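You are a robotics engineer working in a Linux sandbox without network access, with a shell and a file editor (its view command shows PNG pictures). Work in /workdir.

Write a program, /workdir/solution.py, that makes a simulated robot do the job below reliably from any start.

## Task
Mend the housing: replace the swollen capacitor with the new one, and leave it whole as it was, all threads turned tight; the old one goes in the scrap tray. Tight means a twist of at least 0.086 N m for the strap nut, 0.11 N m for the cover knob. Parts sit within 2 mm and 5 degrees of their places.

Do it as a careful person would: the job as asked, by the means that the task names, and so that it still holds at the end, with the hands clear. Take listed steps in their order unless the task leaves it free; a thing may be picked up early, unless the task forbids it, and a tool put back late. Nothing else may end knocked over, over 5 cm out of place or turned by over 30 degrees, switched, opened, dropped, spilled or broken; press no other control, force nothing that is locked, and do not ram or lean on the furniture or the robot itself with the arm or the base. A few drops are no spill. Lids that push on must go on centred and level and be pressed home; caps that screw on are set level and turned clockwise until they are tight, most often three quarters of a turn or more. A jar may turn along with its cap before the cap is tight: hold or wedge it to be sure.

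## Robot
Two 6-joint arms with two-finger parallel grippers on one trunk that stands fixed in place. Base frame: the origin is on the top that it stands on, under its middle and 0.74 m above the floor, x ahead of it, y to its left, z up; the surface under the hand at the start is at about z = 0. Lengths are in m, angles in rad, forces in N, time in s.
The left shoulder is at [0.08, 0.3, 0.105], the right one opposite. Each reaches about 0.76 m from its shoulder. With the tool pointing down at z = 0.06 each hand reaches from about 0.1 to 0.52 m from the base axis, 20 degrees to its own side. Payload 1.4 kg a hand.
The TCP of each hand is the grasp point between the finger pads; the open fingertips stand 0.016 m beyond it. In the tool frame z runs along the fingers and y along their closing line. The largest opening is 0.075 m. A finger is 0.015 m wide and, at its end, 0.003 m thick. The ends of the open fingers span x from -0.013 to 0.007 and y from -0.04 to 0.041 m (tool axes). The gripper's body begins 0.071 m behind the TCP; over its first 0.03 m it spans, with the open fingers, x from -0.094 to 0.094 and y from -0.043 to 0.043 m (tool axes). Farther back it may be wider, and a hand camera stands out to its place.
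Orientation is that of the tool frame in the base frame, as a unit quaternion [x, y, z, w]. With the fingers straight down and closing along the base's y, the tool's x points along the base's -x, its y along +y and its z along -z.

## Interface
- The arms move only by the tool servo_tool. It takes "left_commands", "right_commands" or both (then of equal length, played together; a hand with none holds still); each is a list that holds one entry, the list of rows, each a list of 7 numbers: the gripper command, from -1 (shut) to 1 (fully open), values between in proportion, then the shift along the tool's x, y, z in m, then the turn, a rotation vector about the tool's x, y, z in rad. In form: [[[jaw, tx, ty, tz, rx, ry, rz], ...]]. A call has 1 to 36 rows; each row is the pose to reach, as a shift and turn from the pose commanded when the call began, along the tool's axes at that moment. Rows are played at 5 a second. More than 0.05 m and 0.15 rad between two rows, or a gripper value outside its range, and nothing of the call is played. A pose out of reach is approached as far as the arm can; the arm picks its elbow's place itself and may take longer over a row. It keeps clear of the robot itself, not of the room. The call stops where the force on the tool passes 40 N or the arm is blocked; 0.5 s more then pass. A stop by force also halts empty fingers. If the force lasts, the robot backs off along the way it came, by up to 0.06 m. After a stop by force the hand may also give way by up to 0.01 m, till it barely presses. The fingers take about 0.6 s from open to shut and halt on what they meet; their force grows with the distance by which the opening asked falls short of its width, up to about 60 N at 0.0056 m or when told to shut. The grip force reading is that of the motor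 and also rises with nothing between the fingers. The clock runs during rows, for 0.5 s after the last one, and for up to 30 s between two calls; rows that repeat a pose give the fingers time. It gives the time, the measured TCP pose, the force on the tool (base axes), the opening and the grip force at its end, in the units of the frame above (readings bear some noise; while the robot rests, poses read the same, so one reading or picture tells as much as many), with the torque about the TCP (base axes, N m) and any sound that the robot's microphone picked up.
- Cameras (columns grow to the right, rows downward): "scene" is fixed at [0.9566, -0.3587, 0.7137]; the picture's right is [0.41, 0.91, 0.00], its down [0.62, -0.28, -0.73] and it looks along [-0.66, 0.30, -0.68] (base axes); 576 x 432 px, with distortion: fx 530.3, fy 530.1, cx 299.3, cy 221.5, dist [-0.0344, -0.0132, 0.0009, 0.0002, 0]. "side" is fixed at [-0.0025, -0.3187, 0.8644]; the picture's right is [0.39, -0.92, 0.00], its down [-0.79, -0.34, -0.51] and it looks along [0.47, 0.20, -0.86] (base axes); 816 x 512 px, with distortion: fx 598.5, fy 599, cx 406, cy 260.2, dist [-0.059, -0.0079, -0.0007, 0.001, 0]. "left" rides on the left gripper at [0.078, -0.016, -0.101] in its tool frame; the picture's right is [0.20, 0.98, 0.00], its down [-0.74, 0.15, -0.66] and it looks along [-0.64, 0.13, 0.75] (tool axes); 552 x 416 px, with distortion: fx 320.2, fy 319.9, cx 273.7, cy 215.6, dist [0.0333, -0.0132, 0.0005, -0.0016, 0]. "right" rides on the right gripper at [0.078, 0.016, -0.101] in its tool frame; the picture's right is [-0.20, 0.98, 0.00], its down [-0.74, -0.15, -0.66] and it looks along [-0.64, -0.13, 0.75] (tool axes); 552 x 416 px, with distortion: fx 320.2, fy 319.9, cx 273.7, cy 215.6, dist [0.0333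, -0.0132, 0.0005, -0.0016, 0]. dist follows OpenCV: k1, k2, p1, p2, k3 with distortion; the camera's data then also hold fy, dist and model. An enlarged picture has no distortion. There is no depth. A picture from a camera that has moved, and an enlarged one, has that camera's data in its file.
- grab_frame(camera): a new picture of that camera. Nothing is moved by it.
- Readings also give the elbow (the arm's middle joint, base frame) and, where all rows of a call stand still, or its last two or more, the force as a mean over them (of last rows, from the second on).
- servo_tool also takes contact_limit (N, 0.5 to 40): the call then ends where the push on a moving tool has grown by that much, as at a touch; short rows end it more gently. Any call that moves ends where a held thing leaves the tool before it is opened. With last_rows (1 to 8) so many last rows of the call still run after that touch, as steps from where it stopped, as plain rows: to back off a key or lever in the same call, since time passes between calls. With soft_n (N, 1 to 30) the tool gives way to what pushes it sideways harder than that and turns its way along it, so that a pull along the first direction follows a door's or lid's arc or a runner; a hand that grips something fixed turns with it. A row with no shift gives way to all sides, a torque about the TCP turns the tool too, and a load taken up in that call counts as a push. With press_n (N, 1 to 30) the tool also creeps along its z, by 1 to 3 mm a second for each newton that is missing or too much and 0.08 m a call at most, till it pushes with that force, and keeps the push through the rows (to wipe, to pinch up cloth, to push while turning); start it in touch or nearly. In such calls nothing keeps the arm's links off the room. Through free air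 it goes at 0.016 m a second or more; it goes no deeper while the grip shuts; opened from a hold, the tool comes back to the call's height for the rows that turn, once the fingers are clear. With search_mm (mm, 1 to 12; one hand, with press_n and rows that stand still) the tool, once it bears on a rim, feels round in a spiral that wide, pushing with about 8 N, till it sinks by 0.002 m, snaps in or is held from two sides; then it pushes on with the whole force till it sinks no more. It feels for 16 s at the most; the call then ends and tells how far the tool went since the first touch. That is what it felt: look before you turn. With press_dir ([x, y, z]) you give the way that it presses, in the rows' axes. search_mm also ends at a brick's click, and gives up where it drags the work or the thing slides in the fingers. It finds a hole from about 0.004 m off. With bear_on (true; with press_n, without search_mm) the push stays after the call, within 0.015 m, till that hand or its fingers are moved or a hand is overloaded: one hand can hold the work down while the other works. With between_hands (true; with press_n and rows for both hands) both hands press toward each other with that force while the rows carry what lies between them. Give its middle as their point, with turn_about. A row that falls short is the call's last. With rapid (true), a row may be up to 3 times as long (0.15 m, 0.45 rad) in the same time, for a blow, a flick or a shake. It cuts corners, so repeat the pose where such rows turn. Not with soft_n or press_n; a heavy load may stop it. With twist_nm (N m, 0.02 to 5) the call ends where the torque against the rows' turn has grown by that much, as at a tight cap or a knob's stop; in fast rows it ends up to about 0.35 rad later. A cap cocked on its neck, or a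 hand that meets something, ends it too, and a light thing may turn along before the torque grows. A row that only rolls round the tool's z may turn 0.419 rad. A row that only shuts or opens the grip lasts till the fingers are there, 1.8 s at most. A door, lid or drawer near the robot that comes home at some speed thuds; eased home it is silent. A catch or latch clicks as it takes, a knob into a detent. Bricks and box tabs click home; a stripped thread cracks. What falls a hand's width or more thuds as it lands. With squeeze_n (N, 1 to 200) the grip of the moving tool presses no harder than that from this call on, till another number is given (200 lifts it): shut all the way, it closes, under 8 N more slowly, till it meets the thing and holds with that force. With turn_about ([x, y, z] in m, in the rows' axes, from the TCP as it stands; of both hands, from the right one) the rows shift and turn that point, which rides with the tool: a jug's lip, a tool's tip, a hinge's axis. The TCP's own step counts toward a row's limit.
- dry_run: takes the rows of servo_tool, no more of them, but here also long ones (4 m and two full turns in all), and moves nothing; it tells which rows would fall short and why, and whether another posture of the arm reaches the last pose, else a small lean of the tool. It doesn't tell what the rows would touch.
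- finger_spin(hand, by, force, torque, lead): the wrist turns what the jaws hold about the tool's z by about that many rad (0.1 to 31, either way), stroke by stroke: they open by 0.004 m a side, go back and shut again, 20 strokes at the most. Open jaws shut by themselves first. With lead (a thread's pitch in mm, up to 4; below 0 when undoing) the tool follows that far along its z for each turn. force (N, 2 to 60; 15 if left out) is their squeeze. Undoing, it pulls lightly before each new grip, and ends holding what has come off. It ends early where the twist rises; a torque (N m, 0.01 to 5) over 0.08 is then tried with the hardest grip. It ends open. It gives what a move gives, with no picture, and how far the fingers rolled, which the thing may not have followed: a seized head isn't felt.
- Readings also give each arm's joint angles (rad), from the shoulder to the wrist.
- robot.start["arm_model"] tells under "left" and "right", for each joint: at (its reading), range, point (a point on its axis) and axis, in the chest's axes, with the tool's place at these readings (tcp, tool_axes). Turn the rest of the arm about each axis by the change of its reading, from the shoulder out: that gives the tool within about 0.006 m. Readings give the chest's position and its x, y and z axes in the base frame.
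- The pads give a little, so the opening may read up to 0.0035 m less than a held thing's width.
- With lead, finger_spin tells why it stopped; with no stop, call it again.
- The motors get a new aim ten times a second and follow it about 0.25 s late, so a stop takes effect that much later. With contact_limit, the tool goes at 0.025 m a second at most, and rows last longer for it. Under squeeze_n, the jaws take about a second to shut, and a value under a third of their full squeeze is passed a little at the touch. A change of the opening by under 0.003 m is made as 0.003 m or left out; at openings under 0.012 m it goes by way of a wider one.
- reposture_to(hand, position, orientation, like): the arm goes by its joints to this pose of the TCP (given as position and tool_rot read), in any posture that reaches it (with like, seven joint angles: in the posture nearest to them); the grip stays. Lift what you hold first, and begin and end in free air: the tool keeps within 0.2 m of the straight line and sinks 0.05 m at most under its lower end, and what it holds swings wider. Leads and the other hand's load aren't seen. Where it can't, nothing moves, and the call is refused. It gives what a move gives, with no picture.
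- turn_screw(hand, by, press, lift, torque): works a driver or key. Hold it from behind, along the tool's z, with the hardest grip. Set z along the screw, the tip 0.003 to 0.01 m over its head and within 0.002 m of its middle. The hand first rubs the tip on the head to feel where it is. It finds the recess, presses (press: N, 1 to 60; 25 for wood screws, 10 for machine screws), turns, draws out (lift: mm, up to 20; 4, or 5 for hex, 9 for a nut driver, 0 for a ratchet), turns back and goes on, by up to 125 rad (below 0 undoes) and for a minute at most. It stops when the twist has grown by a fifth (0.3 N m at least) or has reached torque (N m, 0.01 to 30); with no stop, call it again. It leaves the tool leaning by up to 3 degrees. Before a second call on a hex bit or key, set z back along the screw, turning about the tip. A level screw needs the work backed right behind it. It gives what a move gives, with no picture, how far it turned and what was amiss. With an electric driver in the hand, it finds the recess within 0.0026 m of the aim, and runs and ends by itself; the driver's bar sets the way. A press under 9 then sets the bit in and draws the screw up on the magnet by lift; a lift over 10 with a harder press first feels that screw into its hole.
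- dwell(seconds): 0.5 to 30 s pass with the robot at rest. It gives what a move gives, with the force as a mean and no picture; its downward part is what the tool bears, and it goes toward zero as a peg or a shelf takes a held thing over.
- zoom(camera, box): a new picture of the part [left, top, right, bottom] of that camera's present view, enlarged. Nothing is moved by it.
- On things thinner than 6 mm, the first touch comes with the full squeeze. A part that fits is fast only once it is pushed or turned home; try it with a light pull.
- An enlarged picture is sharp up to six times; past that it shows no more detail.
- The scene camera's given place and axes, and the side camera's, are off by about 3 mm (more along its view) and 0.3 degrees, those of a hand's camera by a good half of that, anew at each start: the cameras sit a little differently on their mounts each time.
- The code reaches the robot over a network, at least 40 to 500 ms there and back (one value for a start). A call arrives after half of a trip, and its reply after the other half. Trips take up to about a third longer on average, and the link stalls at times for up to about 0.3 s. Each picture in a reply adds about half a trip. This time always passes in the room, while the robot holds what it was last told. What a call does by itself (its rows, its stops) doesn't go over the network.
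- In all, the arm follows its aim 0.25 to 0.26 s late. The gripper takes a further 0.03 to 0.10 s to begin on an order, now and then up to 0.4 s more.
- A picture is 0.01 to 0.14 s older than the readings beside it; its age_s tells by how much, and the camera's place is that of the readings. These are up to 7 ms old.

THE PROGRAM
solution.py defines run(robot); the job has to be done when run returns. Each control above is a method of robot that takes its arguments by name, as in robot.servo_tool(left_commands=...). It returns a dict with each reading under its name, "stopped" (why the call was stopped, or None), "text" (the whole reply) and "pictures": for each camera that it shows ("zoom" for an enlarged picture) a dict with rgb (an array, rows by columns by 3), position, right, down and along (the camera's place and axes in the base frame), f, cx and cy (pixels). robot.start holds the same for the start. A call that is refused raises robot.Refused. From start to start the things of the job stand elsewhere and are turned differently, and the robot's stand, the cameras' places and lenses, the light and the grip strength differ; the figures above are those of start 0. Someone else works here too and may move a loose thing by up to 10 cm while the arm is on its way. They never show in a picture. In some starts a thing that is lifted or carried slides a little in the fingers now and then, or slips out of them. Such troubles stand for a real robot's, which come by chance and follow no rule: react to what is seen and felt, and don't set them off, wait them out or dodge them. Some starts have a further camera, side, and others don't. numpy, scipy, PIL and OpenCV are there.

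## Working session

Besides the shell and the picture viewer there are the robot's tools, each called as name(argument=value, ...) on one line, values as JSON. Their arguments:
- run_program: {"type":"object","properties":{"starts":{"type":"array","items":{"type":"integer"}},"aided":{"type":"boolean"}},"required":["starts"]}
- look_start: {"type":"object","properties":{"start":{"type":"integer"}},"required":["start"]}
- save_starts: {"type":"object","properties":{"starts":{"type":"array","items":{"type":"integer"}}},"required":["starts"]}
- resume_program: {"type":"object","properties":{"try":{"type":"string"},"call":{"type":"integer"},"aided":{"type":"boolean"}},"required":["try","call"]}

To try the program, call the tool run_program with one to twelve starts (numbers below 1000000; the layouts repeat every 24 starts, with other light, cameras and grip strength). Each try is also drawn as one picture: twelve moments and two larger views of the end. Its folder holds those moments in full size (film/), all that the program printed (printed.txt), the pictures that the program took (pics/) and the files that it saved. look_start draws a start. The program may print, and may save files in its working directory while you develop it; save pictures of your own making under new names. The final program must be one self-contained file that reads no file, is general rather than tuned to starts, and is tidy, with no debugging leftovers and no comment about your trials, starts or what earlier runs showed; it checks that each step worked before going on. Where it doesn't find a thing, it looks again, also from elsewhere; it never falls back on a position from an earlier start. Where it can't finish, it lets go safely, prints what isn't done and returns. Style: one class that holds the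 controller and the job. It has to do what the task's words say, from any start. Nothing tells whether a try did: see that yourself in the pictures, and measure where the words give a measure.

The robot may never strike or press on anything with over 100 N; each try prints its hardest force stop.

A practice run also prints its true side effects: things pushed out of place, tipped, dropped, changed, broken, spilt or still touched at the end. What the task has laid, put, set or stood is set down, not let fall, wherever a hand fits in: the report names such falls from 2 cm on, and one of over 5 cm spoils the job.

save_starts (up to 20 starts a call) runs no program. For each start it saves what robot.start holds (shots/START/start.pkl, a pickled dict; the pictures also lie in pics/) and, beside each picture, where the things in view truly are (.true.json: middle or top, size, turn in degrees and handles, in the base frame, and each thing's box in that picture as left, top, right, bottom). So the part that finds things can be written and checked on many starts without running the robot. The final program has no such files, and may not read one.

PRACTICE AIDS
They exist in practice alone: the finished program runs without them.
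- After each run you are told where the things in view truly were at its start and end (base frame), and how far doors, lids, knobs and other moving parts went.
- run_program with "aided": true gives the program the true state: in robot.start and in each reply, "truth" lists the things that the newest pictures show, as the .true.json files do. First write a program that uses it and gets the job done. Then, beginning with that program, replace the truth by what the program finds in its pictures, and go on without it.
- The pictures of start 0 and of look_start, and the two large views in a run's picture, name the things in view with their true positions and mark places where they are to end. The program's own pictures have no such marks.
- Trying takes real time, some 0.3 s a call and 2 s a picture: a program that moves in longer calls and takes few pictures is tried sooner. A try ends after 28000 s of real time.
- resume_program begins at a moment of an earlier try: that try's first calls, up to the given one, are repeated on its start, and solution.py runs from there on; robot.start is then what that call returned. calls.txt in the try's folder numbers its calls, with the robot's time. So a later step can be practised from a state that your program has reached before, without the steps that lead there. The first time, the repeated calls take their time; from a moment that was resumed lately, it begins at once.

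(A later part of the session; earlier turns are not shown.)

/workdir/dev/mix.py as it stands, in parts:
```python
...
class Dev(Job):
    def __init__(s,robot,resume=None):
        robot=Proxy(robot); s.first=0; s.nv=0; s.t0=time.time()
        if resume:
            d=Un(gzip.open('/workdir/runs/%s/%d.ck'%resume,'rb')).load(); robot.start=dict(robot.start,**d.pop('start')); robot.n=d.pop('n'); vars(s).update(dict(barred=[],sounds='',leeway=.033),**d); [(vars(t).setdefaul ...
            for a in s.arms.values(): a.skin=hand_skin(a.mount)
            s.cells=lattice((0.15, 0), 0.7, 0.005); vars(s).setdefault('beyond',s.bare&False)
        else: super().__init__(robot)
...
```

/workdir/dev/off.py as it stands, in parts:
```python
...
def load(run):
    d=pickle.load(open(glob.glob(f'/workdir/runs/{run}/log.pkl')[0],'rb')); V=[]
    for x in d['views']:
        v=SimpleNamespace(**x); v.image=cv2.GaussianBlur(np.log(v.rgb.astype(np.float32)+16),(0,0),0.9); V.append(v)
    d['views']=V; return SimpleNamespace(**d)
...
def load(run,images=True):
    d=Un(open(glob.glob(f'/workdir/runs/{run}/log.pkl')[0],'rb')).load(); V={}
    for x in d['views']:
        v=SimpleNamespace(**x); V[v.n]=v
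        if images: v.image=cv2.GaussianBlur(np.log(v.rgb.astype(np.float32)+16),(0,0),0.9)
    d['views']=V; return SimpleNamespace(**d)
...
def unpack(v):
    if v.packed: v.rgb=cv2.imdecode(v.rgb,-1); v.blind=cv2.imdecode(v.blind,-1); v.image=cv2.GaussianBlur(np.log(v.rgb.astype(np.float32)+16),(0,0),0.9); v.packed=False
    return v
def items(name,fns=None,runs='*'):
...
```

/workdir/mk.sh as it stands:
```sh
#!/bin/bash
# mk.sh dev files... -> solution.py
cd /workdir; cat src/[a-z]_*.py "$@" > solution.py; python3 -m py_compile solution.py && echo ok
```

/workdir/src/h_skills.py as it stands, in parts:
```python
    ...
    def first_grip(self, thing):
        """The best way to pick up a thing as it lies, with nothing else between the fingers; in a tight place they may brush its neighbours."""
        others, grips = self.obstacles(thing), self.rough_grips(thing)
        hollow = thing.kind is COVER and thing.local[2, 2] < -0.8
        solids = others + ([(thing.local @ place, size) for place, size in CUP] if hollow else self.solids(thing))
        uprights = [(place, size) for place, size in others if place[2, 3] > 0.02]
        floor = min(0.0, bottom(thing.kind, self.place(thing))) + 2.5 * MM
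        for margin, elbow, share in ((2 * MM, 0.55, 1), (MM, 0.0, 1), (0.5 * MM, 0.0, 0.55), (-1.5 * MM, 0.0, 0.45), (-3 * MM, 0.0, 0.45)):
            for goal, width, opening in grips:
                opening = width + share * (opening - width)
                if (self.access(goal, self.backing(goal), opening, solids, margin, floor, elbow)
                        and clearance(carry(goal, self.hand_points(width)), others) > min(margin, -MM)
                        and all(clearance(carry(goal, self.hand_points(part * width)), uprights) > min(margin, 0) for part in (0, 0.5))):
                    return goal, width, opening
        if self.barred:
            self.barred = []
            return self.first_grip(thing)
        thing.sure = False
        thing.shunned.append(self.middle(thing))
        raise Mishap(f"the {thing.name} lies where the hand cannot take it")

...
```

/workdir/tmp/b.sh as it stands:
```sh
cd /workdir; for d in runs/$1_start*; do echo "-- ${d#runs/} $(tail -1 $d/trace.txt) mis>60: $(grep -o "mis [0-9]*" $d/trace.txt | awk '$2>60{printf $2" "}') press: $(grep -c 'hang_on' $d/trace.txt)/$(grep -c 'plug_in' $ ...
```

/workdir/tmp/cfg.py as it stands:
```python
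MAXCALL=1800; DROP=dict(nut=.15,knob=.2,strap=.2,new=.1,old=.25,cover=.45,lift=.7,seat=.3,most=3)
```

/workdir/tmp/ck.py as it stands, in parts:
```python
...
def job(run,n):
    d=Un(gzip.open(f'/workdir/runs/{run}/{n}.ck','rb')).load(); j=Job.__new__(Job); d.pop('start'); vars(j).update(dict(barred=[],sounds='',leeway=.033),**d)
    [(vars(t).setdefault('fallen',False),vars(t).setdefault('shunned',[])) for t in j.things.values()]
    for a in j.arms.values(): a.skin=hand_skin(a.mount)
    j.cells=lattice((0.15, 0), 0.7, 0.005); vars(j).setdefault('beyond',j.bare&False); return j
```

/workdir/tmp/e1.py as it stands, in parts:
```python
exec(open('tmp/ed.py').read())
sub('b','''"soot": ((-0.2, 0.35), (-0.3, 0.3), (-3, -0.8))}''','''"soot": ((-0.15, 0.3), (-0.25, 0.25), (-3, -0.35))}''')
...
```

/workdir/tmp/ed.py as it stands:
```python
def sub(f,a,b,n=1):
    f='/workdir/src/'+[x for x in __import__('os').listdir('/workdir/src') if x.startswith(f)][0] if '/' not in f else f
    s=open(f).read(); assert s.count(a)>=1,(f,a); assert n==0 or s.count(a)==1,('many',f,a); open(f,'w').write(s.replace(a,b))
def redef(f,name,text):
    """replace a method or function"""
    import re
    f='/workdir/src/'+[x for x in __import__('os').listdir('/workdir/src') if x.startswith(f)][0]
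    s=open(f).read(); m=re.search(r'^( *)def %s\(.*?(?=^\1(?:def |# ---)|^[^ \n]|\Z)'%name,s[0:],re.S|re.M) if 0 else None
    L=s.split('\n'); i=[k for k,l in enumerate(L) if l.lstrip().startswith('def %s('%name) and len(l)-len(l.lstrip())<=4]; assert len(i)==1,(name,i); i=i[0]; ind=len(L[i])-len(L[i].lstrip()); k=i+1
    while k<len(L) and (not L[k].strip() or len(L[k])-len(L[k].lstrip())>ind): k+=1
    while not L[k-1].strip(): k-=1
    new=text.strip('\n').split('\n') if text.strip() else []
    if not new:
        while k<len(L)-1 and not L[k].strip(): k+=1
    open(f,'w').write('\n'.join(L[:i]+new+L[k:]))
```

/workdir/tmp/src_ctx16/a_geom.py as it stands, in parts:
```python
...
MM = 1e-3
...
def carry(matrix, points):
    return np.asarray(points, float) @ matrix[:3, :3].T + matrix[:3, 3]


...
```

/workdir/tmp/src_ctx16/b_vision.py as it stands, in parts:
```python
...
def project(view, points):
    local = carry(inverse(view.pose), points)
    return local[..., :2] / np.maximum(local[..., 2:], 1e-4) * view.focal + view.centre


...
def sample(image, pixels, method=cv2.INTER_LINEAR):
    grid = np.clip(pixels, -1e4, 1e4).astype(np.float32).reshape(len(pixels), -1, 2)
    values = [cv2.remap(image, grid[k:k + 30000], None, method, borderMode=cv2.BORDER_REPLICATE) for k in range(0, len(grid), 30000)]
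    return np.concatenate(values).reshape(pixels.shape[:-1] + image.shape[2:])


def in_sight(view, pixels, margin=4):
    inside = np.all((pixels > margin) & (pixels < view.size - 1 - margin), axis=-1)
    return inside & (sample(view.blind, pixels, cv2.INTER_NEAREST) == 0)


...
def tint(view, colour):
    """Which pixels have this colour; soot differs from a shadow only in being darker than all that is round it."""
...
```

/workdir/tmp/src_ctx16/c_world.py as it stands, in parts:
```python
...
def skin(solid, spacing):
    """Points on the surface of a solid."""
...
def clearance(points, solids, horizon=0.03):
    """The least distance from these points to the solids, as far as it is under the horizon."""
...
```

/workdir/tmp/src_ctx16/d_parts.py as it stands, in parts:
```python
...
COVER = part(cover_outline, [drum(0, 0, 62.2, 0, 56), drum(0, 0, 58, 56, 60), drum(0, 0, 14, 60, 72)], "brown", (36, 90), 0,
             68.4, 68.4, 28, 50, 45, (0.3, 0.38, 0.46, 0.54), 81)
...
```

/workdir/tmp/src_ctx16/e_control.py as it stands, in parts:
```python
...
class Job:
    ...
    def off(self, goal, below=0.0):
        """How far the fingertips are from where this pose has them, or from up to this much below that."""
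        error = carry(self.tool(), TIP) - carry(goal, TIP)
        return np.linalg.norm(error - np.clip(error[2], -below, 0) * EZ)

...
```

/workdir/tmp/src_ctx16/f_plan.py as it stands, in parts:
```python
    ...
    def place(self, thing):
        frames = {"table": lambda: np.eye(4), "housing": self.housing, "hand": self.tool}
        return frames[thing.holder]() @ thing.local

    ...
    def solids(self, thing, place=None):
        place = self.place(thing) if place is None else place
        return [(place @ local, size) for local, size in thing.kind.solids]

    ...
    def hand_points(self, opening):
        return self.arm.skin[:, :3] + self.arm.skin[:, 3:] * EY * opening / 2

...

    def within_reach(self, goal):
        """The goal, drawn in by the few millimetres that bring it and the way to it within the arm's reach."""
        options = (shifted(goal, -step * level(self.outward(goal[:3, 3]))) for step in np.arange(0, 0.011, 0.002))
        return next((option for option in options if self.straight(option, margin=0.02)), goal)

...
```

```bash
cd /workdir; cat > tmp/e.py <<'EOF'
exec(open('tmp/ed.py').read())
sub('h','''        uprights = [(place, size) for place, size in others if place[2, 3] > 0.02]
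''','''        uprights, walls = [(place, size) for place, size in others if place[2, 3] > 0.02], self.solids(self.things["tray"])[1:]
''')
sub('h','''                        and all(clearance(carry(goal, self.hand_points(part * width)), uprights) > min(margin, 0) for part in (0, 0.5))):
''','''                        and self.between(goal, width / 2, uprights) > min(margin, 0) and self.between(goal, opening, walls) > max(margin, -MM)):
''')
sub('f','''    def within_reach(self, goal):''','''    def between(self, goal, opening, solids):
        """How far the fingers stay from these solids as they shut from this opening."""
        return min(clearance(carry(goal, self.hand_points(gap)), solids) for gap in np.arange(opening, 0, -0.005))

    def within_reach(self, goal):''')
EOF
python3 tmp/e.py; cat > tmp/t1.py <<'EOF'
exec(open('/workdir/tmp/ck.py').read())
j=job('066_start184',480); t=j.things['old capacitor']; j.held=None
import time
d=load('066_start184',False)
EOF
cat tmp/ck.py; ls runs/066_start184/*.ck; cat tmp/r.sh
```

```text
exec(open('/workdir/dev/fake.py').read().split("if __name__")[0])
import gzip
def job(run,n):
    d=Un(gzip.open(f'/workdir/runs/{run}/{n}.ck','rb')).load(); j=Job.__new__(Job); d.pop('start'); vars(j).update(dict(barred=[],sounds='',leeway=.033),**d)
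    [(vars(t).setdefault('fallen',False),vars(t).setdefault('shunned',[])) for t in j.things.values()]
    for a in j.arms.values(): a.skin=hand_skin(a.mount)
    j.cells=lattice((0.15, 0), 0.7, 0.005); vars(j).setdefault('beyond',j.bare&False); return j
runs/066_start184/0.ck
runs/066_start184/1.ck
runs/066_start184/10.ck
runs/066_start184/134.ck
runs/066_start184/165.ck
runs/066_start184/177.ck
runs/066_start184/2.ck
runs/066_start184/3.ck
runs/066_start184/4.ck
runs/066_start184/459.ck
runs/066_start184/480.ck
runs/066_start184/5.ck
runs/066_start184/527.ck
runs/066_start184/547.ck
runs/066_start184/575.ck
runs/066_start184/6.ck
runs/066_start184/7.ck
runs/066_start184/8.ck
runs/066_start184/9.ck
# r.sh run step [last]: build for a resume
cd /workdir; echo "RESUME=('$1',$2); LAST=${3:-None}" > tmp/cfg.py; ./mk.sh dev/mix.py tmp/cfg.py $4; grep -m1 "STEP $2 " runs/$1/trace.txt
```

```bash
cd /workdir; echo "RESUME=('066_start184',480); LAST=12" > tmp/cfg.py; grep -n "s.first=resume" dev/mix.py | cut -c1-50; python3 - <<'EOF'
exec(open('/workdir/tmp/ck.py').read())
j=job('066_start184',480); print(j.first, j.held)
EOF
```

```text
31:            d=Un(gzip.open('/workdir/runs/%s/%d
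11 None
```

```bash
cd /workdir; python3 - <<'EOF'
s=open('dev/mix.py').read()
s=s.replace("s.first=resume[1]+(resume[0]<'039' and resume[1]>2)","s.first=resume[1] if resume[1]<100 else d['first']-1")
open('dev/mix.py','w').write(s)
EOF
./mk.sh dev/mix.py tmp/cfg.py
```

```text
ok
```

resume_program(try="066_start184", call=380, aided=true)

```text
start 184: the program ran to its end; ended at 844 s after 110 calls; force stops 0; side effects: none; picture: runs/067_start184/film.png
truly, at the start (base frame, m): brown switch housing middle [0.376, -0.137, 0.049], turned -17.0 degrees; housing cover middle [0.376, -0.137, 0.052], turned -17.0 degrees; new capacitor middle [0.67, -0.077, 0.021], turned 40.0 degrees; cover knob middle [0.376, -0.137, 0.097], turned -17.0 degrees; scrap top [0.13, -0.075, 0.004], turned -9.0 degrees; switch housing leaflet middle [0.406, 0.135, 0.133], turned 8.0 degrees; scrap tray middle [0.13, -0.075, 0.015], turned -9.0 degrees; spares board middle [0.692, -0.102, 0.01], turned 36.0 degrees
truly, at the end (base frame, m): brown switch housing middle [0.376, -0.137, 0.049], turned -17.0 degrees; capacitor strap middle [0.352, -0.279, 0.007], turned -87.0 degrees; housing cover middle [0.254, -0.22, 0.036], turned 6.0 degrees; new capacitor middle [0.367, -0.166, 0.037], turned 163.0 degrees; strap nut middle [0.284, -0.099, 0.006], turned 138.0 degrees; strap nut middle [0.393, -0.226, 0.006], turned 109.0 degrees; cover knob middle [0.28, -0.06, 0.009], turned -40.0 degrees; swollen capacitor middle [0.136, -0.065, 0.014], turned -17.0 degrees; scrap top [0.132, -0.074, 0.004], turned -9.0 degrees; switch housing leaflet middle [0.406, 0.135, 0.133], turned 8.0 degrees; scrap tray middle [0.132, -0.074, 0.015], turned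 -9.0 degrees; spares board middle [0.692, -0.102, 0.01], turned 36.0 degrees
Trying again: the new capacitor lies otherwise than it seemed.
The capacitor is replaced and the housing is closed and tight.
```

```bash
cd /workdir; echo "MAXCALL=2200" > tmp/cfg.py; ./mk.sh dev/mix.py tmp/cfg.py
```

```text
ok
```

run_program(starts=[205,206,207,208,209,210,211,212,213,214,215,216], aided=true)

```text
start 205: the program ran to its end; ended at 1176 s after 683 calls; force stops 0; side effects: none; picture: runs/068_start205/film.png
truly, at the start (base frame, m): brown switch housing middle [0.308, 0.154, 0.049], turned -159.0 degrees; housing cover middle [0.308, 0.154, 0.052], turned -159.0 degrees; new capacitor middle [0.195, 0.159, 0.016], turned -117.0 degrees; cover knob middle [0.308, 0.154, 0.097], turned -159.0 degrees; scrap top [0.693, 0.075, 0.004], turned 180.0 degrees; switch housing leaflet middle [0.392, -0.115, 0.133], turned 174.0 degrees; spares board middle [0.121, 0.087, 0.01], turned 178.0 degrees; scrap tray middle [0.693, 0.075, 0.015], turned 180.0 degrees
truly, at the end (base frame, m): brown switch housing middle [0.307, 0.155, 0.049], turned -159.0 degrees; capacitor strap middle [0.295, 0.184, 0.062], turned -159.0 degrees; housing cover middle [0.307, 0.155, 0.052], turned -158.0 degrees; new capacitor middle [0.296, 0.184, 0.037], turned 20.0 degrees; strap nut middle [0.325, 0.195, 0.064], turned -174.0 degrees; strap nut middle [0.267, 0.172, 0.064], turned -82.0 degrees; cover knob middle [0.307, 0.155, 0.097], turned -17.0 degrees; swollen capacitor middle [0.714, 0.066, 0.014], turned -108.0 degrees; scrap top [0.693, 0.075, 0.004], turned 180.0 degrees; switch housing leaflet middle [0.392, -0.115, 0.133], turned 174.0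 degrees; spares board middle [0.121, 0.087, 0.01], turned 178.0 degrees
Trying again: the new capacitor lies otherwise than it seemed.
Trying again: the new capacitor is not where it was.
Trying again: the strap is not where it was.
Trying again: the strap is not where it was.
The capacitor is replaced and the housing is closed and tight.

start 206: the program ran to its end; ended at 1107 s after 581 calls; force stops 0; side effects: none; picture: runs/068_start206/film.png
truly, at the start (base frame, m): brown switch housing middle [0.375, 0.12, 0.049], turned -108.0 degrees; housing cover middle [0.375, 0.12, 0.052], turned -108.0 degrees; new capacitor middle [0.113, -0.002, 0.014], turned -173.0 degrees; cover knob middle [0.375, 0.12, 0.097], turned -108.0 degrees; scrap top [0.663, 0.097, 0.004], turned -159.0 degrees; switch housing leaflet middle [0.508, -0.113, 0.133], turned 178.0 degrees; scrap tray middle [0.663, 0.097, 0.015], turned -159.0 degrees; spares board middle [0.131, 0.077, 0.01], turned -175.0 degrees
truly, at the end (base frame, m): brown switch housing middle [0.375, 0.12, 0.049], turned -109.0 degrees; housing cover middle [0.374, 0.12, 0.052], turned -98.0 degrees; new capacitor middle [0.345, 0.13, 0.037], turned 71.0 degrees; cover knob middle [0.375, 0.12, 0.097], turned 2.0 degrees; swollen capacitor middle [0.676, 0.092, 0.014], turned -109.0 degrees; scrap top [0.663, 0.097, 0.004], turned -159.0 degrees; switch housing leaflet middle [0.508, -0.113, 0.133], turned 178.0 degrees; spares board middle [0.131, 0.077, 0.01], turned -175.0 degrees; scrap tray middle [0.663, 0.097, 0.015], turned -159.0 degrees
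The capacitor is replaced and the housing is closed and tight.

start 207: the program ran to its end; ended at 1323 s after 594 calls; force stops 0; side effects: none; picture: runs/068_start207/film.png
truly, at the start (base frame, m): brown switch housing middle [0.354, 0.233, 0.049], turned 163.0 degrees; housing cover middle [0.354, 0.233, 0.052], turned 163.0 degrees; new capacitor middle [0.186, 0.133, 0.021], turned -84.0 degrees; cover knob middle [0.354, 0.233, 0.097], turned 163.0 degrees; scrap top [0.648, 0.092, 0.004], turned 169.0 degrees; switch housing leaflet middle [0.386, -0.114, 0.133], turned -179.0 degrees; scrap tray middle [0.648, 0.092, 0.015], turned 169.0 degrees; spares board middle [0.14, 0.086, 0.01], turned -180.0 degrees
truly, at the end (base frame, m): brown switch housing middle [0.353, 0.235, 0.049], turned 164.0 degrees; capacitor strap middle [0.361, 0.264, 0.062], turned 164.0 degrees; housing cover middle [0.353, 0.235, 0.052], turned 164.0 degrees; strap nut middle [0.391, 0.256, 0.064], turned 160.0 degrees; cover knob middle [0.353, 0.235, 0.097], turned -91.0 degrees; swollen capacitor middle [0.644, 0.095, 0.014], turned -110.0 degrees; scrap top [0.648, 0.092, 0.004], turned 169.0 degrees; switch housing leaflet middle [0.386, -0.114, 0.133], turned -179.0 degrees; spares board middle [0.14, 0.086, 0.01], turned -180.0 degrees; scrap tray middle [0.648, 0.092, 0.015], turned 169.0 degrees
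The capacitor is replaced and the housing is closed and tight.

start 208: the program ran to its end; ended at 1291 s after 639 calls; force stops 0; side effects: none; picture: runs/068_start208/film.png
truly, at the start (base frame, m): brown switch housing middle [0.376, -0.137, 0.049], turned -17.0 degrees; housing cover middle [0.376, -0.137, 0.052], turned -17.0 degrees; new capacitor middle [0.67, -0.077, 0.021], turned 40.0 degrees; cover knob middle [0.376, -0.137, 0.097], turned -17.0 degrees; scrap top [0.13, -0.075, 0.004], turned -9.0 degrees; switch housing leaflet middle [0.406, 0.135, 0.133], turned 8.0 degrees; scrap tray middle [0.13, -0.075, 0.015], turned -9.0 degrees; spares board middle [0.692, -0.102, 0.01], turned 36.0 degrees
truly, at the end (base frame, m): brown switch housing middle [0.375, -0.138, 0.049], turned -19.0 degrees; housing cover middle [0.375, -0.138, 0.052], turned -19.0 degrees; new capacitor middle [0.365, -0.167, 0.037], turned -19.0 degrees; cover knob middle [0.375, -0.138, 0.097], turned 14.0 degrees; swollen capacitor middle [0.127, -0.079, 0.023], turned -16.0 degrees; scrap top [0.13, -0.075, 0.004], turned -9.0 degrees; switch housing leaflet middle [0.406, 0.135, 0.133], turned 8.0 degrees; scrap tray middle [0.13, -0.075, 0.015], turned -9.0 degrees
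The capacitor is replaced and the housing is closed and tight.

start 209: the program ran to its end; ended at 1132 s after 623 calls; force stops 0; side effects: none; picture: runs/068_start209/film.png
truly, at the start (base frame, m): brown switch housing middle [0.378, -0.184, 0.049], turned 69.0 degrees; housing cover middle [0.378, -0.184, 0.052], turned 69.0 degrees; new capacitor middle [0.696, -0.151, 0.013], turned -2.0 degrees; cover knob middle [0.378, -0.184, 0.097], turned 69.0 degrees; scrap top [0.145, -0.111, 0.004], turned 4.0 degrees; switch housing leaflet middle [0.461, 0.14, 0.133], turned -11.0 degrees; scrap tray middle [0.145, -0.111, 0.015], turned 4.0 degrees; spares board middle [0.705, -0.075, 0.01], turned 0.0 degrees; motor cover board middle [0.14, 0.07, -0.198], turned 0.0 degrees
truly, at the end (base frame, m): brown switch housing middle [0.378, -0.184, 0.049], turned 69.0 degrees; housing cover middle [0.377, -0.184, 0.052], turned 70.0 degrees; new capacitor middle [0.407, -0.195, 0.037], turned 69.0 degrees; cover knob middle [0.378, -0.184, 0.097], turned -148.0 degrees; swollen capacitor middle [0.142, -0.111, 0.023], turned 158.0 degrees; scrap top [0.145, -0.111, 0.004], turned 4.0 degrees; switch housing leaflet middle [0.461, 0.14, 0.133], turned -11.0 degrees; scrap tray middle [0.145, -0.111, 0.015], turned 4.0 degrees; motor cover board middle [0.14, 0.07, -0.198], turned 0.0 degrees
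The capacitor is replaced and the housing is closed and tight.

start 210: the program ran to its end; ended at 1405 s after 681 calls; force stops 0; side effects: none; picture: runs/068_start210/film.png
truly, at the start (base frame, m): brown switch housing middle [0.365, -0.094, 0.049], turned -37.0 degrees; housing cover middle [0.365, -0.094, 0.052], turned -37.0 degrees; new capacitor middle [0.678, -0.113, 0.021], turned -176.0 degrees; cover knob middle [0.365, -0.094, 0.097], turned -37.0 degrees; scrap top [0.154, -0.111, 0.004], turned -13.0 degrees; switch housing leaflet middle [0.45, 0.132, 0.133], turned -4.0 degrees; spares board middle [0.616, -0.086, 0.01], turned 19.0 degrees; scrap tray middle [0.154, -0.111, 0.015], turned -13.0 degrees
truly, at the end (base frame, m): brown switch housing middle [0.365, -0.094, 0.049], turned -37.0 degrees; housing cover middle [0.365, -0.093, 0.052], turned -34.0 degrees; new capacitor middle [0.347, -0.119, 0.037], turned 143.0 degrees; cover knob middle [0.365, -0.094, 0.097], turned 63.0 degrees; swollen capacitor middle [0.151, -0.117, 0.023], turned -25.0 degrees; scrap top [0.154, -0.111, 0.004], turned -13.0 degrees; switch housing leaflet middle [0.45, 0.132, 0.133], turned -4.0 degrees; scrap tray middle [0.154, -0.111, 0.015], turned -13.0 degrees; spares board middle [0.616, -0.086, 0.01], turned 19.0 degrees
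The capacitor is replaced and the housing is closed and tight.

start 211: the program ran to its end; ended at 1182 s after 692 calls; force stops 0; side effects: none; picture: runs/068_start211/film.png
truly, at the start (base frame, m): brown switch housing middle [0.405, -0.245, 0.049], turned 20.0 degrees; housing cover middle [0.405, -0.245, 0.052], turned 20.0 degrees; new capacitor middle [0.712, -0.16, 0.014], turned -166.0 degrees; cover knob middle [0.405, -0.245, 0.097], turned 20.0 degrees; scrap top [0.209, -0.091, 0.004], turned -27.0 degrees; switch housing leaflet middle [0.467, 0.148, 0.133], turned 13.0 degrees; scrap tray middle [0.209, -0.091, 0.015], turned -27.0 degrees; spares board middle [0.657, -0.094, 0.01], turned 16.0 degrees
truly, at the end (base frame, m): brown switch housing middle [0.405, -0.245, 0.049], turned 20.0 degrees; housing cover middle [0.404, -0.245, 0.052], turned 24.0 degrees; cover knob middle [0.405, -0.245, 0.097], turned -128.0 degrees; swollen capacitor middle [0.207, -0.091, 0.023], turned -33.0 degrees; scrap top [0.209, -0.091, 0.004], turned -27.0 degrees; switch housing leaflet middle [0.467, 0.148, 0.133], turned 13.0 degrees; scrap tray middle [0.209, -0.091, 0.015], turned -27.0 degrees; spares board middle [0.657, -0.094, 0.01], turned 16.0 degrees
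The capacitor is replaced and the housing is closed and tight.

start 212: the program ran to its end; ended at 1382 s after 642 calls; force stops 0; side effects: none; picture: runs/068_start212/film.png
truly, at the start (base frame, m): brown switch housing middle [0.217, 0.06, 0.049], turned 150.0 degrees; housing cover middle [0.217, 0.06, 0.052], turned 150.0 degrees; new capacitor middle [-0.133, 0.098, 0.021], turned -120.0 degrees; cover knob middle [0.217, 0.06, 0.097], turned 150.0 degrees; scrap top [0.237, -0.227, 0.004], turned 152.0 degrees; scrap tray middle [0.237, -0.227, 0.015], turned 152.0 degrees; rotor ring middle [0.216, -0.386, -0.19], turned 135.0 degrees; motor cover board middle [0.134, -0.304, -0.198], turned 135.0 degrees
truly, at the end (base frame, m): brown switch housing middle [0.217, 0.061, 0.049], turned 150.0 degrees; capacitor strap middle [0.232, 0.088, 0.062], turned 150.0 degrees; housing cover middle [0.216, 0.06, 0.052], turned 148.0 degrees; new capacitor middle [0.232, 0.088, 0.037], turned -30.0 degrees; strap nut middle [0.259, 0.072, 0.064], turned -77.0 degrees; cover knob middle [0.217, 0.061, 0.097], turned -130.0 degrees; swollen capacitor middle [0.224, -0.203, 0.014], turned 150.0 degrees; scrap top [0.237, -0.226, 0.004], turned 152.0 degrees; spares board middle [-0.106, 0.134, 0.01], turned 120.0 degrees; scrap tray middle [0.237, -0.226, 0.015], turned 152.0 degrees; switch housing leaflet middle [-0.179, -0.063, 0.133], turned 135.0 degrees
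Trying again: the new capacitor is not where it was.
The capacitor is replaced and the housing is closed and tight.

start 213: the program ran to its end; ended at 1140 s after 599 calls; force stops 0; side effects: none; picture: runs/068_start213/film.png
truly, at the start (base frame, m): brown switch housing middle [0.404, -0.184, 0.049], turned 3.0 degrees; housing cover middle [0.404, -0.184, 0.052], turned 3.0 degrees; new capacitor middle [0.709, -0.144, 0.01], turned -88.0 degrees; cover knob middle [0.404, -0.184, 0.097], turned 3.0 degrees; scrap top [0.194, -0.117, 0.004], turned -16.0 degrees; switch housing leaflet middle [0.442, 0.129, 0.133], turned 9.0 degrees; scrap tray middle [0.194, -0.117, 0.015], turned -16.0 degrees; spares board middle [0.611, -0.107, 0.01], turned 11.0 degrees
truly, at the end (base frame, m): brown switch housing middle [0.404, -0.184, 0.049], turned 3.0 degrees; housing cover middle [0.404, -0.185, 0.052], turned -4.0 degrees; new capacitor middle [0.406, -0.215, 0.037], turned 3.0 degrees; cover knob middle [0.404, -0.184, 0.097], turned -19.0 degrees; swollen capacitor middle [0.189, -0.121, 0.023], turned -36.0 degrees; scrap top [0.194, -0.117, 0.004], turned -16.0 degrees; switch housing leaflet middle [0.442, 0.129, 0.133], turned 9.0 degrees; scrap tray middle [0.194, -0.117, 0.015], turned -16.0 degrees; spares board middle [0.611, -0.107, 0.01], turned 11.0 degrees
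The capacitor is replaced and the housing is closed and tight.

start 214: the program ran to its end; ended at 1162 s after 661 calls; force stops 0; side effects: none; picture: runs/068_start214/film.png
truly, at the start (base frame, m): brown switch housing middle [0.381, 0.227, 0.049], turned 176.0 degrees; housing cover middle [0.381, 0.227, 0.052], turned 176.0 degrees; new capacitor middle [0.149, 0.129, 0.021], turned 12.0 degrees; cover knob middle [0.381, 0.227, 0.097], turned 176.0 degrees; scrap top [0.619, 0.069, 0.004], turned 153.0 degrees; switch housing leaflet middle [0.466, -0.153, 0.133], turned -177.0 degrees; scrap tray middle [0.619, 0.069, 0.015], turned 153.0 degrees; spares board middle [0.162, 0.084, 0.01], turned -170.0 degrees
truly, at the end (base frame, m): brown switch housing middle [0.38, 0.227, 0.049], turned 176.0 degrees; capacitor strap middle [0.382, 0.259, 0.062], turned 176.0 degrees; housing cover middle [0.38, 0.227, 0.052], turned 176.0 degrees; new capacitor middle [0.383, 0.258, 0.037], turned 176.0 degrees; cover knob middle [0.38, 0.227, 0.097], turned -136.0 degrees; swollen capacitor middle [0.61, 0.073, 0.014], turned -113.0 degrees; scrap top [0.619, 0.069, 0.004], turned 153.0 degrees; switch housing leaflet middle [0.466, -0.153, 0.133], turned -177.0 degrees; spares board middle [0.162, 0.084, 0.01], turned -170.0 degrees; scrap tray middle [0.619, 0.069, 0.015], turned 153.0 degrees
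The capacitor is replaced and the housing is closed and tight.

start 215: the program ran to its end; ended at 1422 s after 644 calls; force stops 0; side effects: none; picture: runs/068_start215/film.png
truly, at the start (base frame, m): brown switch housing middle [0.347, -0.234, 0.049], turned -7.0 degrees; housing cover middle [0.347, -0.234, 0.052], turned -7.0 degrees; new capacitor middle [0.709, -0.121, 0.023], turned 47.0 degrees; cover knob middle [0.347, -0.234, 0.097], turned -7.0 degrees; scrap top [0.18, -0.122, 0.004], turned -5.0 degrees; switch housing leaflet middle [0.334, 0.139, 0.133], turned 8.0 degrees; scrap tray middle [0.18, -0.122, 0.015], turned -5.0 degrees; spares board middle [0.676, -0.11, 0.01], turned 26.0 degrees
truly, at the end (base frame, m): brown switch housing middle [0.345, -0.236, 0.049], turned -9.0 degrees; housing cover middle [0.344, -0.235, 0.052], turned -10.0 degrees; new capacitor middle [0.34, -0.266, 0.037], turned -8.0 degrees; cover knob middle [0.345, -0.236, 0.097], turned 116.0 degrees; swollen capacitor middle [0.175, -0.125, 0.023], turned -33.0 degrees; scrap top [0.18, -0.122, 0.004], turned -5.0 degrees; switch housing leaflet middle [0.334, 0.139, 0.133], turned 8.0 degrees; scrap tray middle [0.18, -0.122, 0.015], turned -5.0 degrees
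Trying again: the cover is not where it was.
Trying again: the cover is not where it was.
The capacitor is replaced and the housing is closed and tight.

start 216: the program ran to its end; ended at 1070 s after 595 calls; force stops 0; side effects: none; picture: runs/068_start216/film.png
truly, at the start (base frame, m): brown switch housing middle [0.392, -0.092, 0.049], turned -34.0 degrees; housing cover middle [0.392, -0.092, 0.052], turned -34.0 degrees; new capacitor middle [0.641, -0.089, 0.021], turned -41.0 degrees; cover knob middle [0.392, -0.092, 0.097], turned -34.0 degrees; scrap top [0.198, -0.075, 0.004], turned 10.0 degrees; switch housing leaflet middle [0.487, 0.143, 0.133], turned -5.0 degrees; scrap tray middle [0.198, -0.075, 0.015], turned 10.0 degrees; spares board middle [0.686, -0.095, 0.01], turned 22.0 degrees
truly, at the end (base frame, m): brown switch housing middle [0.391, -0.093, 0.049], turned -34.0 degrees; housing cover middle [0.391, -0.093, 0.052], turned -34.0 degrees; new capacitor middle [0.373, -0.118, 0.037], turned -34.0 degrees; cover knob middle [0.391, -0.093, 0.097], turned 95.0 degrees; swollen capacitor middle [0.196, -0.078, 0.023], turned -31.0 degrees; scrap top [0.198, -0.075, 0.004], turned 10.0 degrees; switch housing leaflet middle [0.487, 0.143, 0.133], turned -5.0 degrees; scrap tray middle [0.198, -0.075, 0.015], turned 10.0 degrees
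The capacitor is replaced and the housing is closed and tight.
```

```bash
cd /workdir; bash tmp/b.sh 068 | cut -c1-140; grep -B1 -A4 '!!' runs/068_start205/trace.txt runs/068_start215/trace.txt runs/068_start212/trace.txt -h | grep -v '!!' | cut -c1-150
```

```text
-- 068_start205 683 1176 == END mis>60:  press: 4/2/3/4 grasps 13
299 564 !! Mishap the new capacitor lies otherwise than it seemed @ put_on>fetch>pick
303 574 !! Mishap the new capacitor is not where it was @ put_on>fetch>stand_up>pick
382 668 !! Mishap the strap is not where it was @ put_on>fetch>pick
392 677 !! Mishap the strap is not where it was @ put_on>fetch>pick
-- 068_start206 581 1107 == END mis>60:  press: 2/2/3/4 grasps 10
-- 068_start207 594 1322 == END mis>60: 105  press: 2/2/3/4 grasps 10
-- 068_start208 639 1291 == END mis>60:  press: 2/2/6/4 grasps 11
-- 068_start209 623 1132 == END mis>60:  press: 2/6/3/4 grasps 11
-- 068_start210 681 1405 == END mis>60:  press: 3/4/13/4 grasps 11
-- 068_start211 692 1182 == END mis>60:  press: 7/2/8/4 grasps 11
-- 068_start212 642 1382 == END mis>60:  press: 2/2/3/4 grasps 12
338 744 !! Mishap the new capacitor is not where it was @ put_on>fetch>pick
-- 068_start213 599 1140 == END mis>60:  press: 5/2/3/4 grasps 10
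-- 068_start214 661 1162 == END mis>60:  press: 3/3/3/4 grasps 11
-- 068_start215 644 1422 == END mis>60:  press: 2/2/3/6 grasps 11
528 1178 !! Mishap the cover is not where it was @ put_on>fetch>pick
536 1190 !! Mishap the cover is not where it was @ put_on>fetch>pick
-- 068_start216 595 1070 == END mis>60:  press: 2/2/3/4 grasps 10
299 564   sight  new capacitor d[14.  28.8  3. ] r[ 65.9 -26.2  -2.6] sup 0.93 n109 v44 err[  1. -12.  -4.] tilt 71/84
303 574   sight False new capacitor d[0. 0. 0.] r[0. 0. 0.] sup 0.46 n134 v45 err[-22. -62.   2.] tilt 71/90
305 579   check_seat  new capacitor d[0. 0. 0.] r[0. 0. 0.] err[-22. -62.   2.] tilt 71/90
310 584   make_out -> 0.97 new capacitor d[18.3 63.8  5.3] r[ 23.5 169.9 -24.9] sup 0.97 n138 v48 err[ 6. -0.  1.] tilt 91/90
310 584   locate  new capacitor d[18.3 63.8  5.3] r[20.4 -4.8 30.9] err[ 6. -0.  1.] tilt 91/90
313 590   sight  new capacitor d[ 0.9  0.6 -1. ] r[-0.2 -1.2 -0.1] sup 1.00 n126 v49 err[7. 0. 0.] tilt 91/90
--
382 668   sight False strap d[0. 0. 0.] r[0. 0. 0.] sup 0.90 n147 v65 err[ 5. -5.  1.]
387 671   make_out -> 0.95 strap d[-0.9  2.   0.9] r[  0.4   0.9 179.9] sup 0.95 n147 v67 err[ 4. -3.  2.]
387 671   locate  strap d[-0.9  2.   0.9] r[ 0.   0.  -0.1] err[ 4. -3.  2.]
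390 676   sight  strap d[ 1.6  0.3 -0.2] r[0.  0.  0.6] sup 0.90 n147 v68 err[ 5. -2.  2.]
392 677   sight False strap d[0. 0. 0.] r[0. 0. 0.] sup 0.92 n139 v69 err[ 5. -2.  2.]
397 680   make_out None strap d[0. 0. 0.] r[0. 0. 0.] sup 0.60 n147 v71 err[ 5. -2.  2.]
403 684   make_out -> 0.93 strap d[-1.3 -0.3  0.2] r[  0.5   0.7 179.5] sup 0.93 n147 v74 err[ 4. -3.  2.]
403 684   locate  strap d[-1.3 -0.3  0.2] r[ 0.   0.  -0.5] err[ 4. -3.  2.]
406 690   sight False strap d[0. 0. 0.] r[0. 0. 0.] sup 0.93 n147 v75 err[ 4. -3.  2.]
--
528 1178   sight False cover d[0. 0. 0.] r[0. 0. 0.] sup 0.95 n225 v78 err[ 2.  5. -0.]
533 1183   make_out -> 0.94 cover d[-1.8 -0.6  0.4] r[  0.2   0.6 -25.6] sup 0.94 n269 v80 err[1. 4. 0.]
533 1183   locate  cover d[-1.8 -0.6  0.4] r[0. 0. 0.] err[0. 5. 0.]
536 1190   sight False cover d[0. 0. 0.] r[0. 0. 0.] sup 0.99 n222 v81 err[0. 5. 0.]
541 1196   make_out -> 0.93 cover d[-0.2 -0.   0.2] r[  0.1   0.6 -25.6] sup 0.93 n258 v83 err[0. 4. 0.]
541 1196   locate  cover d[-0.2 -0.   0.2] r[0. 0. 0.] err[0. 5. 0.]
544 1203   sight  cover d[ 1.3  0.7 -0.5] r[0. 0. 0.] sup 0.99 n225 v84 err[ 1.  5. -0.]
546 1205   sight False cover d[0. 0. 0.] r[0. 0. 0.] sup 0.96 n227 v85 err[ 1.  5. -0.]
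--
338 744   sight False new capacitor d[0. 0. 0.] r[0. 0. 0.] sup 0.34 n82 v49 err[59. -1.  0.]
340 750   check_seat  new capacitor d[0. 0. 0.] r[0. 0. 0.] err[59. -1.  0.]
345 755   make_out -> 0.95 new capacitor d[-54.3  -3.2  -0.9] r[  -0.5   -0.  -179. ] sup 0.95 n102 v52 err[ 5. -4. -1.]
345 755   locate  new capacitor d[-54.3  -3.2  -0.9] r[0. 0. 1.] err[ 5. -4. -1.]
348 763   sight  new capacitor d[-0.3 -0.6  0.2] r[ 0.   0.  -0.2] sup 1.00 n102 v53 err[ 4. -5. -1.]
```

```bash
cd /workdir; grep -n "def tint" -A32 src/b_vision.py; sed -n '/STEP 11/,/!!/p' runs/068_start205/trace.txt | cut -c1-170; cat tmp/s.py; python3 - <<'EOF'
import cv2,numpy as np
ims=[cv2.imread(f'/workdir/runs/{r}/v{n:03d}.jpg') for r,n in [('068_start205',44),('068_start205',45),('068_start205',65),('068_start205',69),('068_start215',78),('068_start215',85)]]
ims=[cv2.resize(i,(460,346)) for i in ims]
cv2.imwrite('/workdir/tmp/a.png',np.vstack([np.hstack(ims[:3]),np.hstack(ims[3:])]))
EOF
```

```text
277:def tint(view, colour):
278-    """Which pixels have this colour; soot differs from a shadow only in being darker than all that is round it."""
279-    if not hasattr(view, "tones"):
280-        tones = np.dstack([view.image[..., ::2] - view.image[..., 1:2], view.image.mean(-1)])
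281-        wood = tones[(np.abs(tones[..., :2] - WOOD) < (0.08, 0.1)).all(-1) & (tones[..., 2] > 4.3)]
282-        wood = wood[wood[:, 2] >= np.percentile(wood[:, 2], 40)] if len(wood) > 5000 else np.array([[*WOOD, 5.1]])
283-        view.tones = tones - np.median(wood, axis=0)
284-    low, high = np.array(COLOURS[colour]).T
285-    mask = ((view.tones > low) & (view.tones < high)).all(-1)
286-    if colour == "soot":
287-        red, span = view.image[..., 0], int(0.06 * view.focal[0] * max(-view.pose[2, 2], 0.3) / max(view.pose[2, 3], 0.05))
288-        mask &= cv2.morphologyEx(red, cv2.MORPH_BLACKHAT, np.ones((span, span), np.uint8)) > 0.3
289-    return mask.astype(np.float32)
290-
291-
292-def spot_values(view, values, points, offsets):
293-    """The values at these offsets (m) across the line of sight from each point; 0 where they are not seen."""
294-    depth = carry(inverse(view.pose), points)[:, 2].clip(0.01)
295-    pixels = project(view, points)[:, None] + offsets * (view.focal[0] / depth)[:, None, None]
296-    seen = in_sight(view, pixels, 1) & (depth > 0.05)[:, None]
297-    return sample(values, pixels) * seen
298-
299-
300-def blob_scores(view, colour, points, inner, outer):
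301-    """How well a patch of this colour, between the two radii in size, fits round each point."""
302-    circle = np.array([level(angle)[:2] for angle in np.arange(12) * np.pi / 6])
303-    offsets = np.vstack([circle[::2] * 0.45 * inner, circle * inner, circle * outer])
304-    values = cv2.blur(tint(view, colour), (3, 3)) - 0.15
305-    return spot_values(view, values, points, offsets) @ np.r_[[1 / 18] * 18, [-1 / 12] * 12]
306-
307-
308-def peaks(points, scores, apart, least, count):
309-    """The indices of the best scores whose points lie this far apart."""
295 557 == STEP 11 fit the new capacitor real 433
299 564   sight  new capacitor d[14.  28.8  3. ] r[ 65.9 -26.2  -2.6] sup 0.93 n109 v44 err[  1. -12.  -4.] tilt 71/84
299 564 !! Mishap the new capacitor lies otherwise than it seemed @ put_on>fetch>pick
exec(open('/workdir/dev/off.py').read())
ims=[]; r=None
for k in sys.argv[3:]:
    if '_start' in k: r=glob.glob(f'/workdir/runs/{k}')[0]; tag=k.split('start')[1]; continue
    f=glob.glob(f'{r}/v{int(k):03d}.jpg' if k.isdigit() else f'{r}/{k}')
    if not f: print('none',k); continue
    im=cv2.imread(f[0])[...,::-1]; ims.append(label(cv2.resize(im,(552,int(552*im.shape[0]/im.shape[1])),interpolation=cv2.INTER_AREA),tag+':'+k))
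mont(ims,int(sys.argv[1]),scale=float(sys.argv[2]))
```

View /workdir/tmp/a.png

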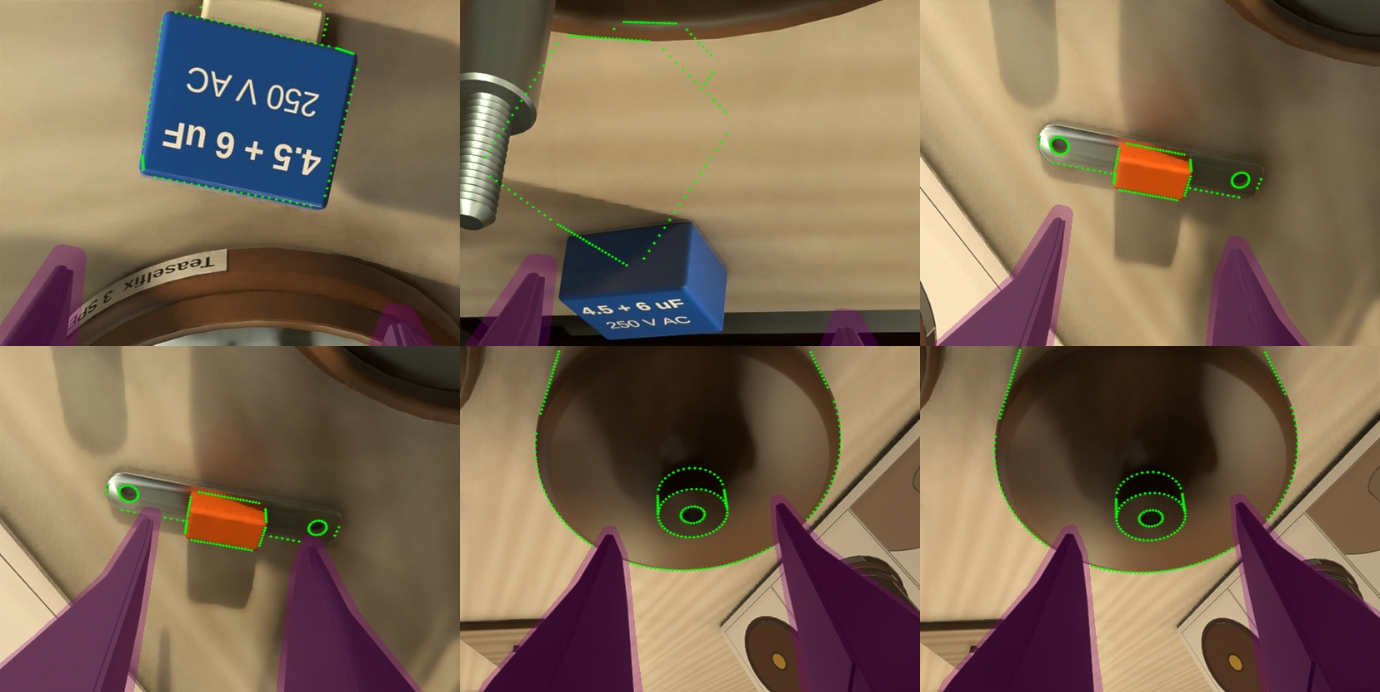

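```bash
cd /workdir; grep -n "^COLOURS" -A6 src/b_vision.py; grep -n "^WOOD" src/b_vision.py; cat > tmp/t1.py <<'EOF'
exec(open('/workdir/dev/off.py').read())
np.set_printoptions(precision=2,suppress=True)
for run,ns in (('068_start205',(65,68,69,75)),('068_start215',(78,81,84,85))):
    d=load(run,False)
    for s in d.sights:
        if s['v'] in ns and s['fn']=='sight':
            v=unpack(d.views[s['v']]); k=s['kind']; place,size=k.solids[0 if k is COVER else -1]
            px=project(v,carry(s['after'],skin((place,.7*size),size.max()/4))); seen=in_sight(v,px); t=tint(v,k.colour)
            T=sample(v.tones.astype(np.float32),px[seen]); print(run,s['v'],sample(t,px[seen]).mean(),np.percentile(T,[10,50,90],axis=0).T.ravel(),(v.image.mean(-1)-v.tones[...,2])[0,0])
EOF
python3 tmp/t1.py
```

```text
271:COLOURS = {"wood": ((-0.045, 0.07), (-0.1, 0.07), (-0.38, 0.6)), "board": ((0.015, 0.1), (-0.13, -0.01), (-0.7, 0.1)),
272-           "brown": ((0.1, 0.35), (-0.27, 0.06), (-1.4, 0.1)), "brass": ((-0.2, 0.5), (-3, -0.28), (-3, 1)),
273-           "red": ((0.38, 3), (-0.7, 0.3), (-3, 1)), "blue": ((-3, -0.1), (0.3, 3), (-3, 1)),
274-           "soot": ((-0.15, 0.3), (-0.25, 0.25), (-3, -0.35))}
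275-
276-
277-def tint(view, colour):
270:WOOD = np.array([0.11, -0.25])Traceback (most recent call last):
  File "/workdir/tmp/t1.py", line 6, in <module>
    if s['v'] in ns and s['fn']=='sight':
       ~^^^^^
TypeError: 'types.SimpleNamespace' object is not subscriptable
```

```bash
cd /workdir; sed -i "s/s\['v'\]/s.v/g; s/s\['fn'\]/s.fn/; s/s\['kind'\]/s.kind/; s/s\['after'\]/s.after/" tmp/t1.py; python3 tmp/t1.py; grep -n "def make_view" -A14 src/*.py | cut -c1-200
```

```text
068_start205 65 0.08114085 [ 0.7   0.72  0.73 -0.97 -0.86 -0.74 -0.74 -0.63 -0.46] 5.1244926
068_start205 68 0.20588236 [ 0.69  0.72  0.74 -0.97 -0.84 -0.62 -0.75 -0.59 -0.43] 5.081828
068_start205 69 0.06451057 [ 0.71  0.72  0.75 -0.96 -0.93 -0.76 -0.78 -0.74 -0.44] 5.0359907
068_start205 75 0.23023897 [ 0.69  0.72  0.73 -0.96 -0.83 -0.65 -0.75 -0.61 -0.42] 5.016009
068_start215 78 0.08513914 [ 0.02  0.1   0.18 -0.15 -0.04  0.02 -1.83 -1.31 -0.61] 5.198359
068_start215 81 0.14895451 [ 0.01  0.08  0.13 -0.09 -0.01  0.02 -1.44 -0.77 -0.46] 5.286768
068_start215 84 0.17211725 [ 0.01  0.08  0.14 -0.12 -0.02  0.02 -1.49 -0.78 -0.46] 5.2311854
068_start215 85 0.07843864 [ 0.02  0.1   0.18 -0.17 -0.05  0.02 -1.83 -1.34 -0.62] 5.22101
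src/b_vision.py:4:def make_view(picture):
src/b_vision.py-5-    """A picture without distortion, with its camera's pose and lens."""
src/b_vision.py-6-    rgb = picture["rgb"]
src/b_vision.py-7-    focal = np.array([picture["f"], picture.get("fy", picture["f"])], float)
src/b_vision.py-8-    centre = np.array([picture["cx"], picture["cy"]], float)
src/b_vision.py-9-    if picture.get("dist") is not None:
src/b_vision.py-10-        lens = np.array([[focal[0], 0, centre[0]], [0, focal[1], centre[1]], [0, 0, 1]])
src/b_vision.py-11-        maps = cv2.initUndistortRectifyMap(lens, np.asarray(picture["dist"], float), None, lens, rgb.shape[1::-1], cv2.CV_32FC1)
src/b_vision.py-12-        rgb = cv2.remap(rgb, *maps, cv2.INTER_LINEAR, borderMode=cv2.BORDER_REPLICATE)
src/b_vision.py-13-    axes = Rotation.from_matrix(np.array([picture["right"], picture["down"], picture["along"]]).T).as_matrix()
src/b_vision.py-14-    image = cv2.GaussianBlur(np.log(rgb.astype(np.float32) + 16), (0, 0), 0.9)
src/b_vision.py-15-    return SimpleNamespace(rgb=rgb, image=image, focal=focal, centre=centre, size=np.array(rgb.shape[1::-1]),
src/b_vision.py-16-                           pose=pose(picture["position"], axes), blind=np.zeros(rgb.shape[:2], np.uint8))
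src/b_vision.py-17-
src/b_vision.py-18-
```

```bash
cd /workdir; cat > tmp/t1.py <<'EOF'
exec(open('/workdir/dev/off.py').read())
from multiprocessing import Pool
np.set_printoptions(precision=2,suppress=True)
def one(run):
    try: d=load(run,False)
    except Exception as e: return []
    out=[]
    for s in d.sights:
        k=s.kind
        if s.fn in('sight','sight_seated') and k.colour:
            v=unpack(d.views[s.v]); m=carry(s.after,k.middle)
            c=[x for n,x in v.truth.items() if 'centre' in x and {'old':'swollen'}.get(s.name.split()[0],s.name.split()[0]) in n and not(s.name=='cover' and 'knob' in n)]
            if not c or min(np.linalg.norm(m-x['centre']) for x in c)>.009: continue
            place,size=k.solids[0 if k is COVER else -1]
            px=project(v,carry(s.after,skin((place,.7*size),size.max()/4))); seen=in_sight(v,px); t=tint(v,k.colour)
            if seen.sum()<5: continue
            out.append((run,s.v,s.name.split()[0],s.after[2,2],sample(t,px[seen]).mean(),sample(v.tones.astype(np.float32),px[seen])))
    return out
runs=[r.split('/')[-1] for r in sorted(glob.glob('runs/06[0-9]_start*')+glob.glob('runs/05[0-9]_start*'))]
R=sum(Pool(8).map(one,runs),[]); pickle.dump(R,open('tmp/col.pkl','wb'))
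for n in sorted({r[2] for r in R}):
    X=[r for r in R if r[2]==n and r[3]>-.9]; f=np.array([r[4] for r in X]); M=np.array([np.median(r[5],0) for r in X])
    print(n,len(X),'frac',np.percentile(f,[0,1,5,50]),'<.2:',(f<.2).sum(),'med tones',np.percentile(M,[0,2,50,98,100],axis=0).T)
EOF
nproc; time python3 tmp/t1.py
```

```text
2
cover 202 frac [0.08 0.15 0.33 0.8 ] <.2: 6 med tones [[ 0.08  0.09  0.16  0.23  0.23]
 [-0.22 -0.19 -0.1  -0.02 -0.  ]
 [-1.34 -1.16 -0.78 -0.43 -0.4 ]]
knob 215 frac [0.56 0.82 0.9  0.99] <.2: 0 med tones [[-0.09  0.07  0.12  0.17  0.2 ]
 [-0.77 -0.76 -0.67 -0.6  -0.32]
 [-1.19 -1.15 -0.78 -0.05  0.18]]
new 811 frac [0.05 0.22 0.47 0.89] <.2: 8 med tones [[-1.03 -0.96 -0.32 -0.1  -0.06]
 [ 0.1   0.27  0.54  0.76  0.79]
 [-1.62 -1.45 -0.76  0.    0.43]]
nut 417 frac [0.   0.42 0.59 0.96] <.2: 2 med tones [[-0.17 -0.1   0.12  0.2   0.67]
 [-0.86 -0.75 -0.66 -0.07  0.42]
 [-1.31 -1.17 -0.61  0.49  0.98]]
old 6 frac [0.34 0.34 0.37 0.79] <.2: 0 med tones [[ 0.03  0.03  0.07  0.14  0.15]
 [-0.13 -0.13 -0.09 -0.05 -0.05]
 [-1.27 -1.26 -1.18 -0.78 -0.76]]
strap 196 frac [0.06 0.08 0.47 1.  ] <.2: 3 med tones [[ 0.43  0.45  0.62  0.72  0.72]
 [-0.93 -0.83 -0.39 -0.13 -0.12]
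 [-1.33 -1.22 -0.85 -0.52 -0.48]]
real	0m42.666s
user	1m11.995s
sys	0m8.867s
```

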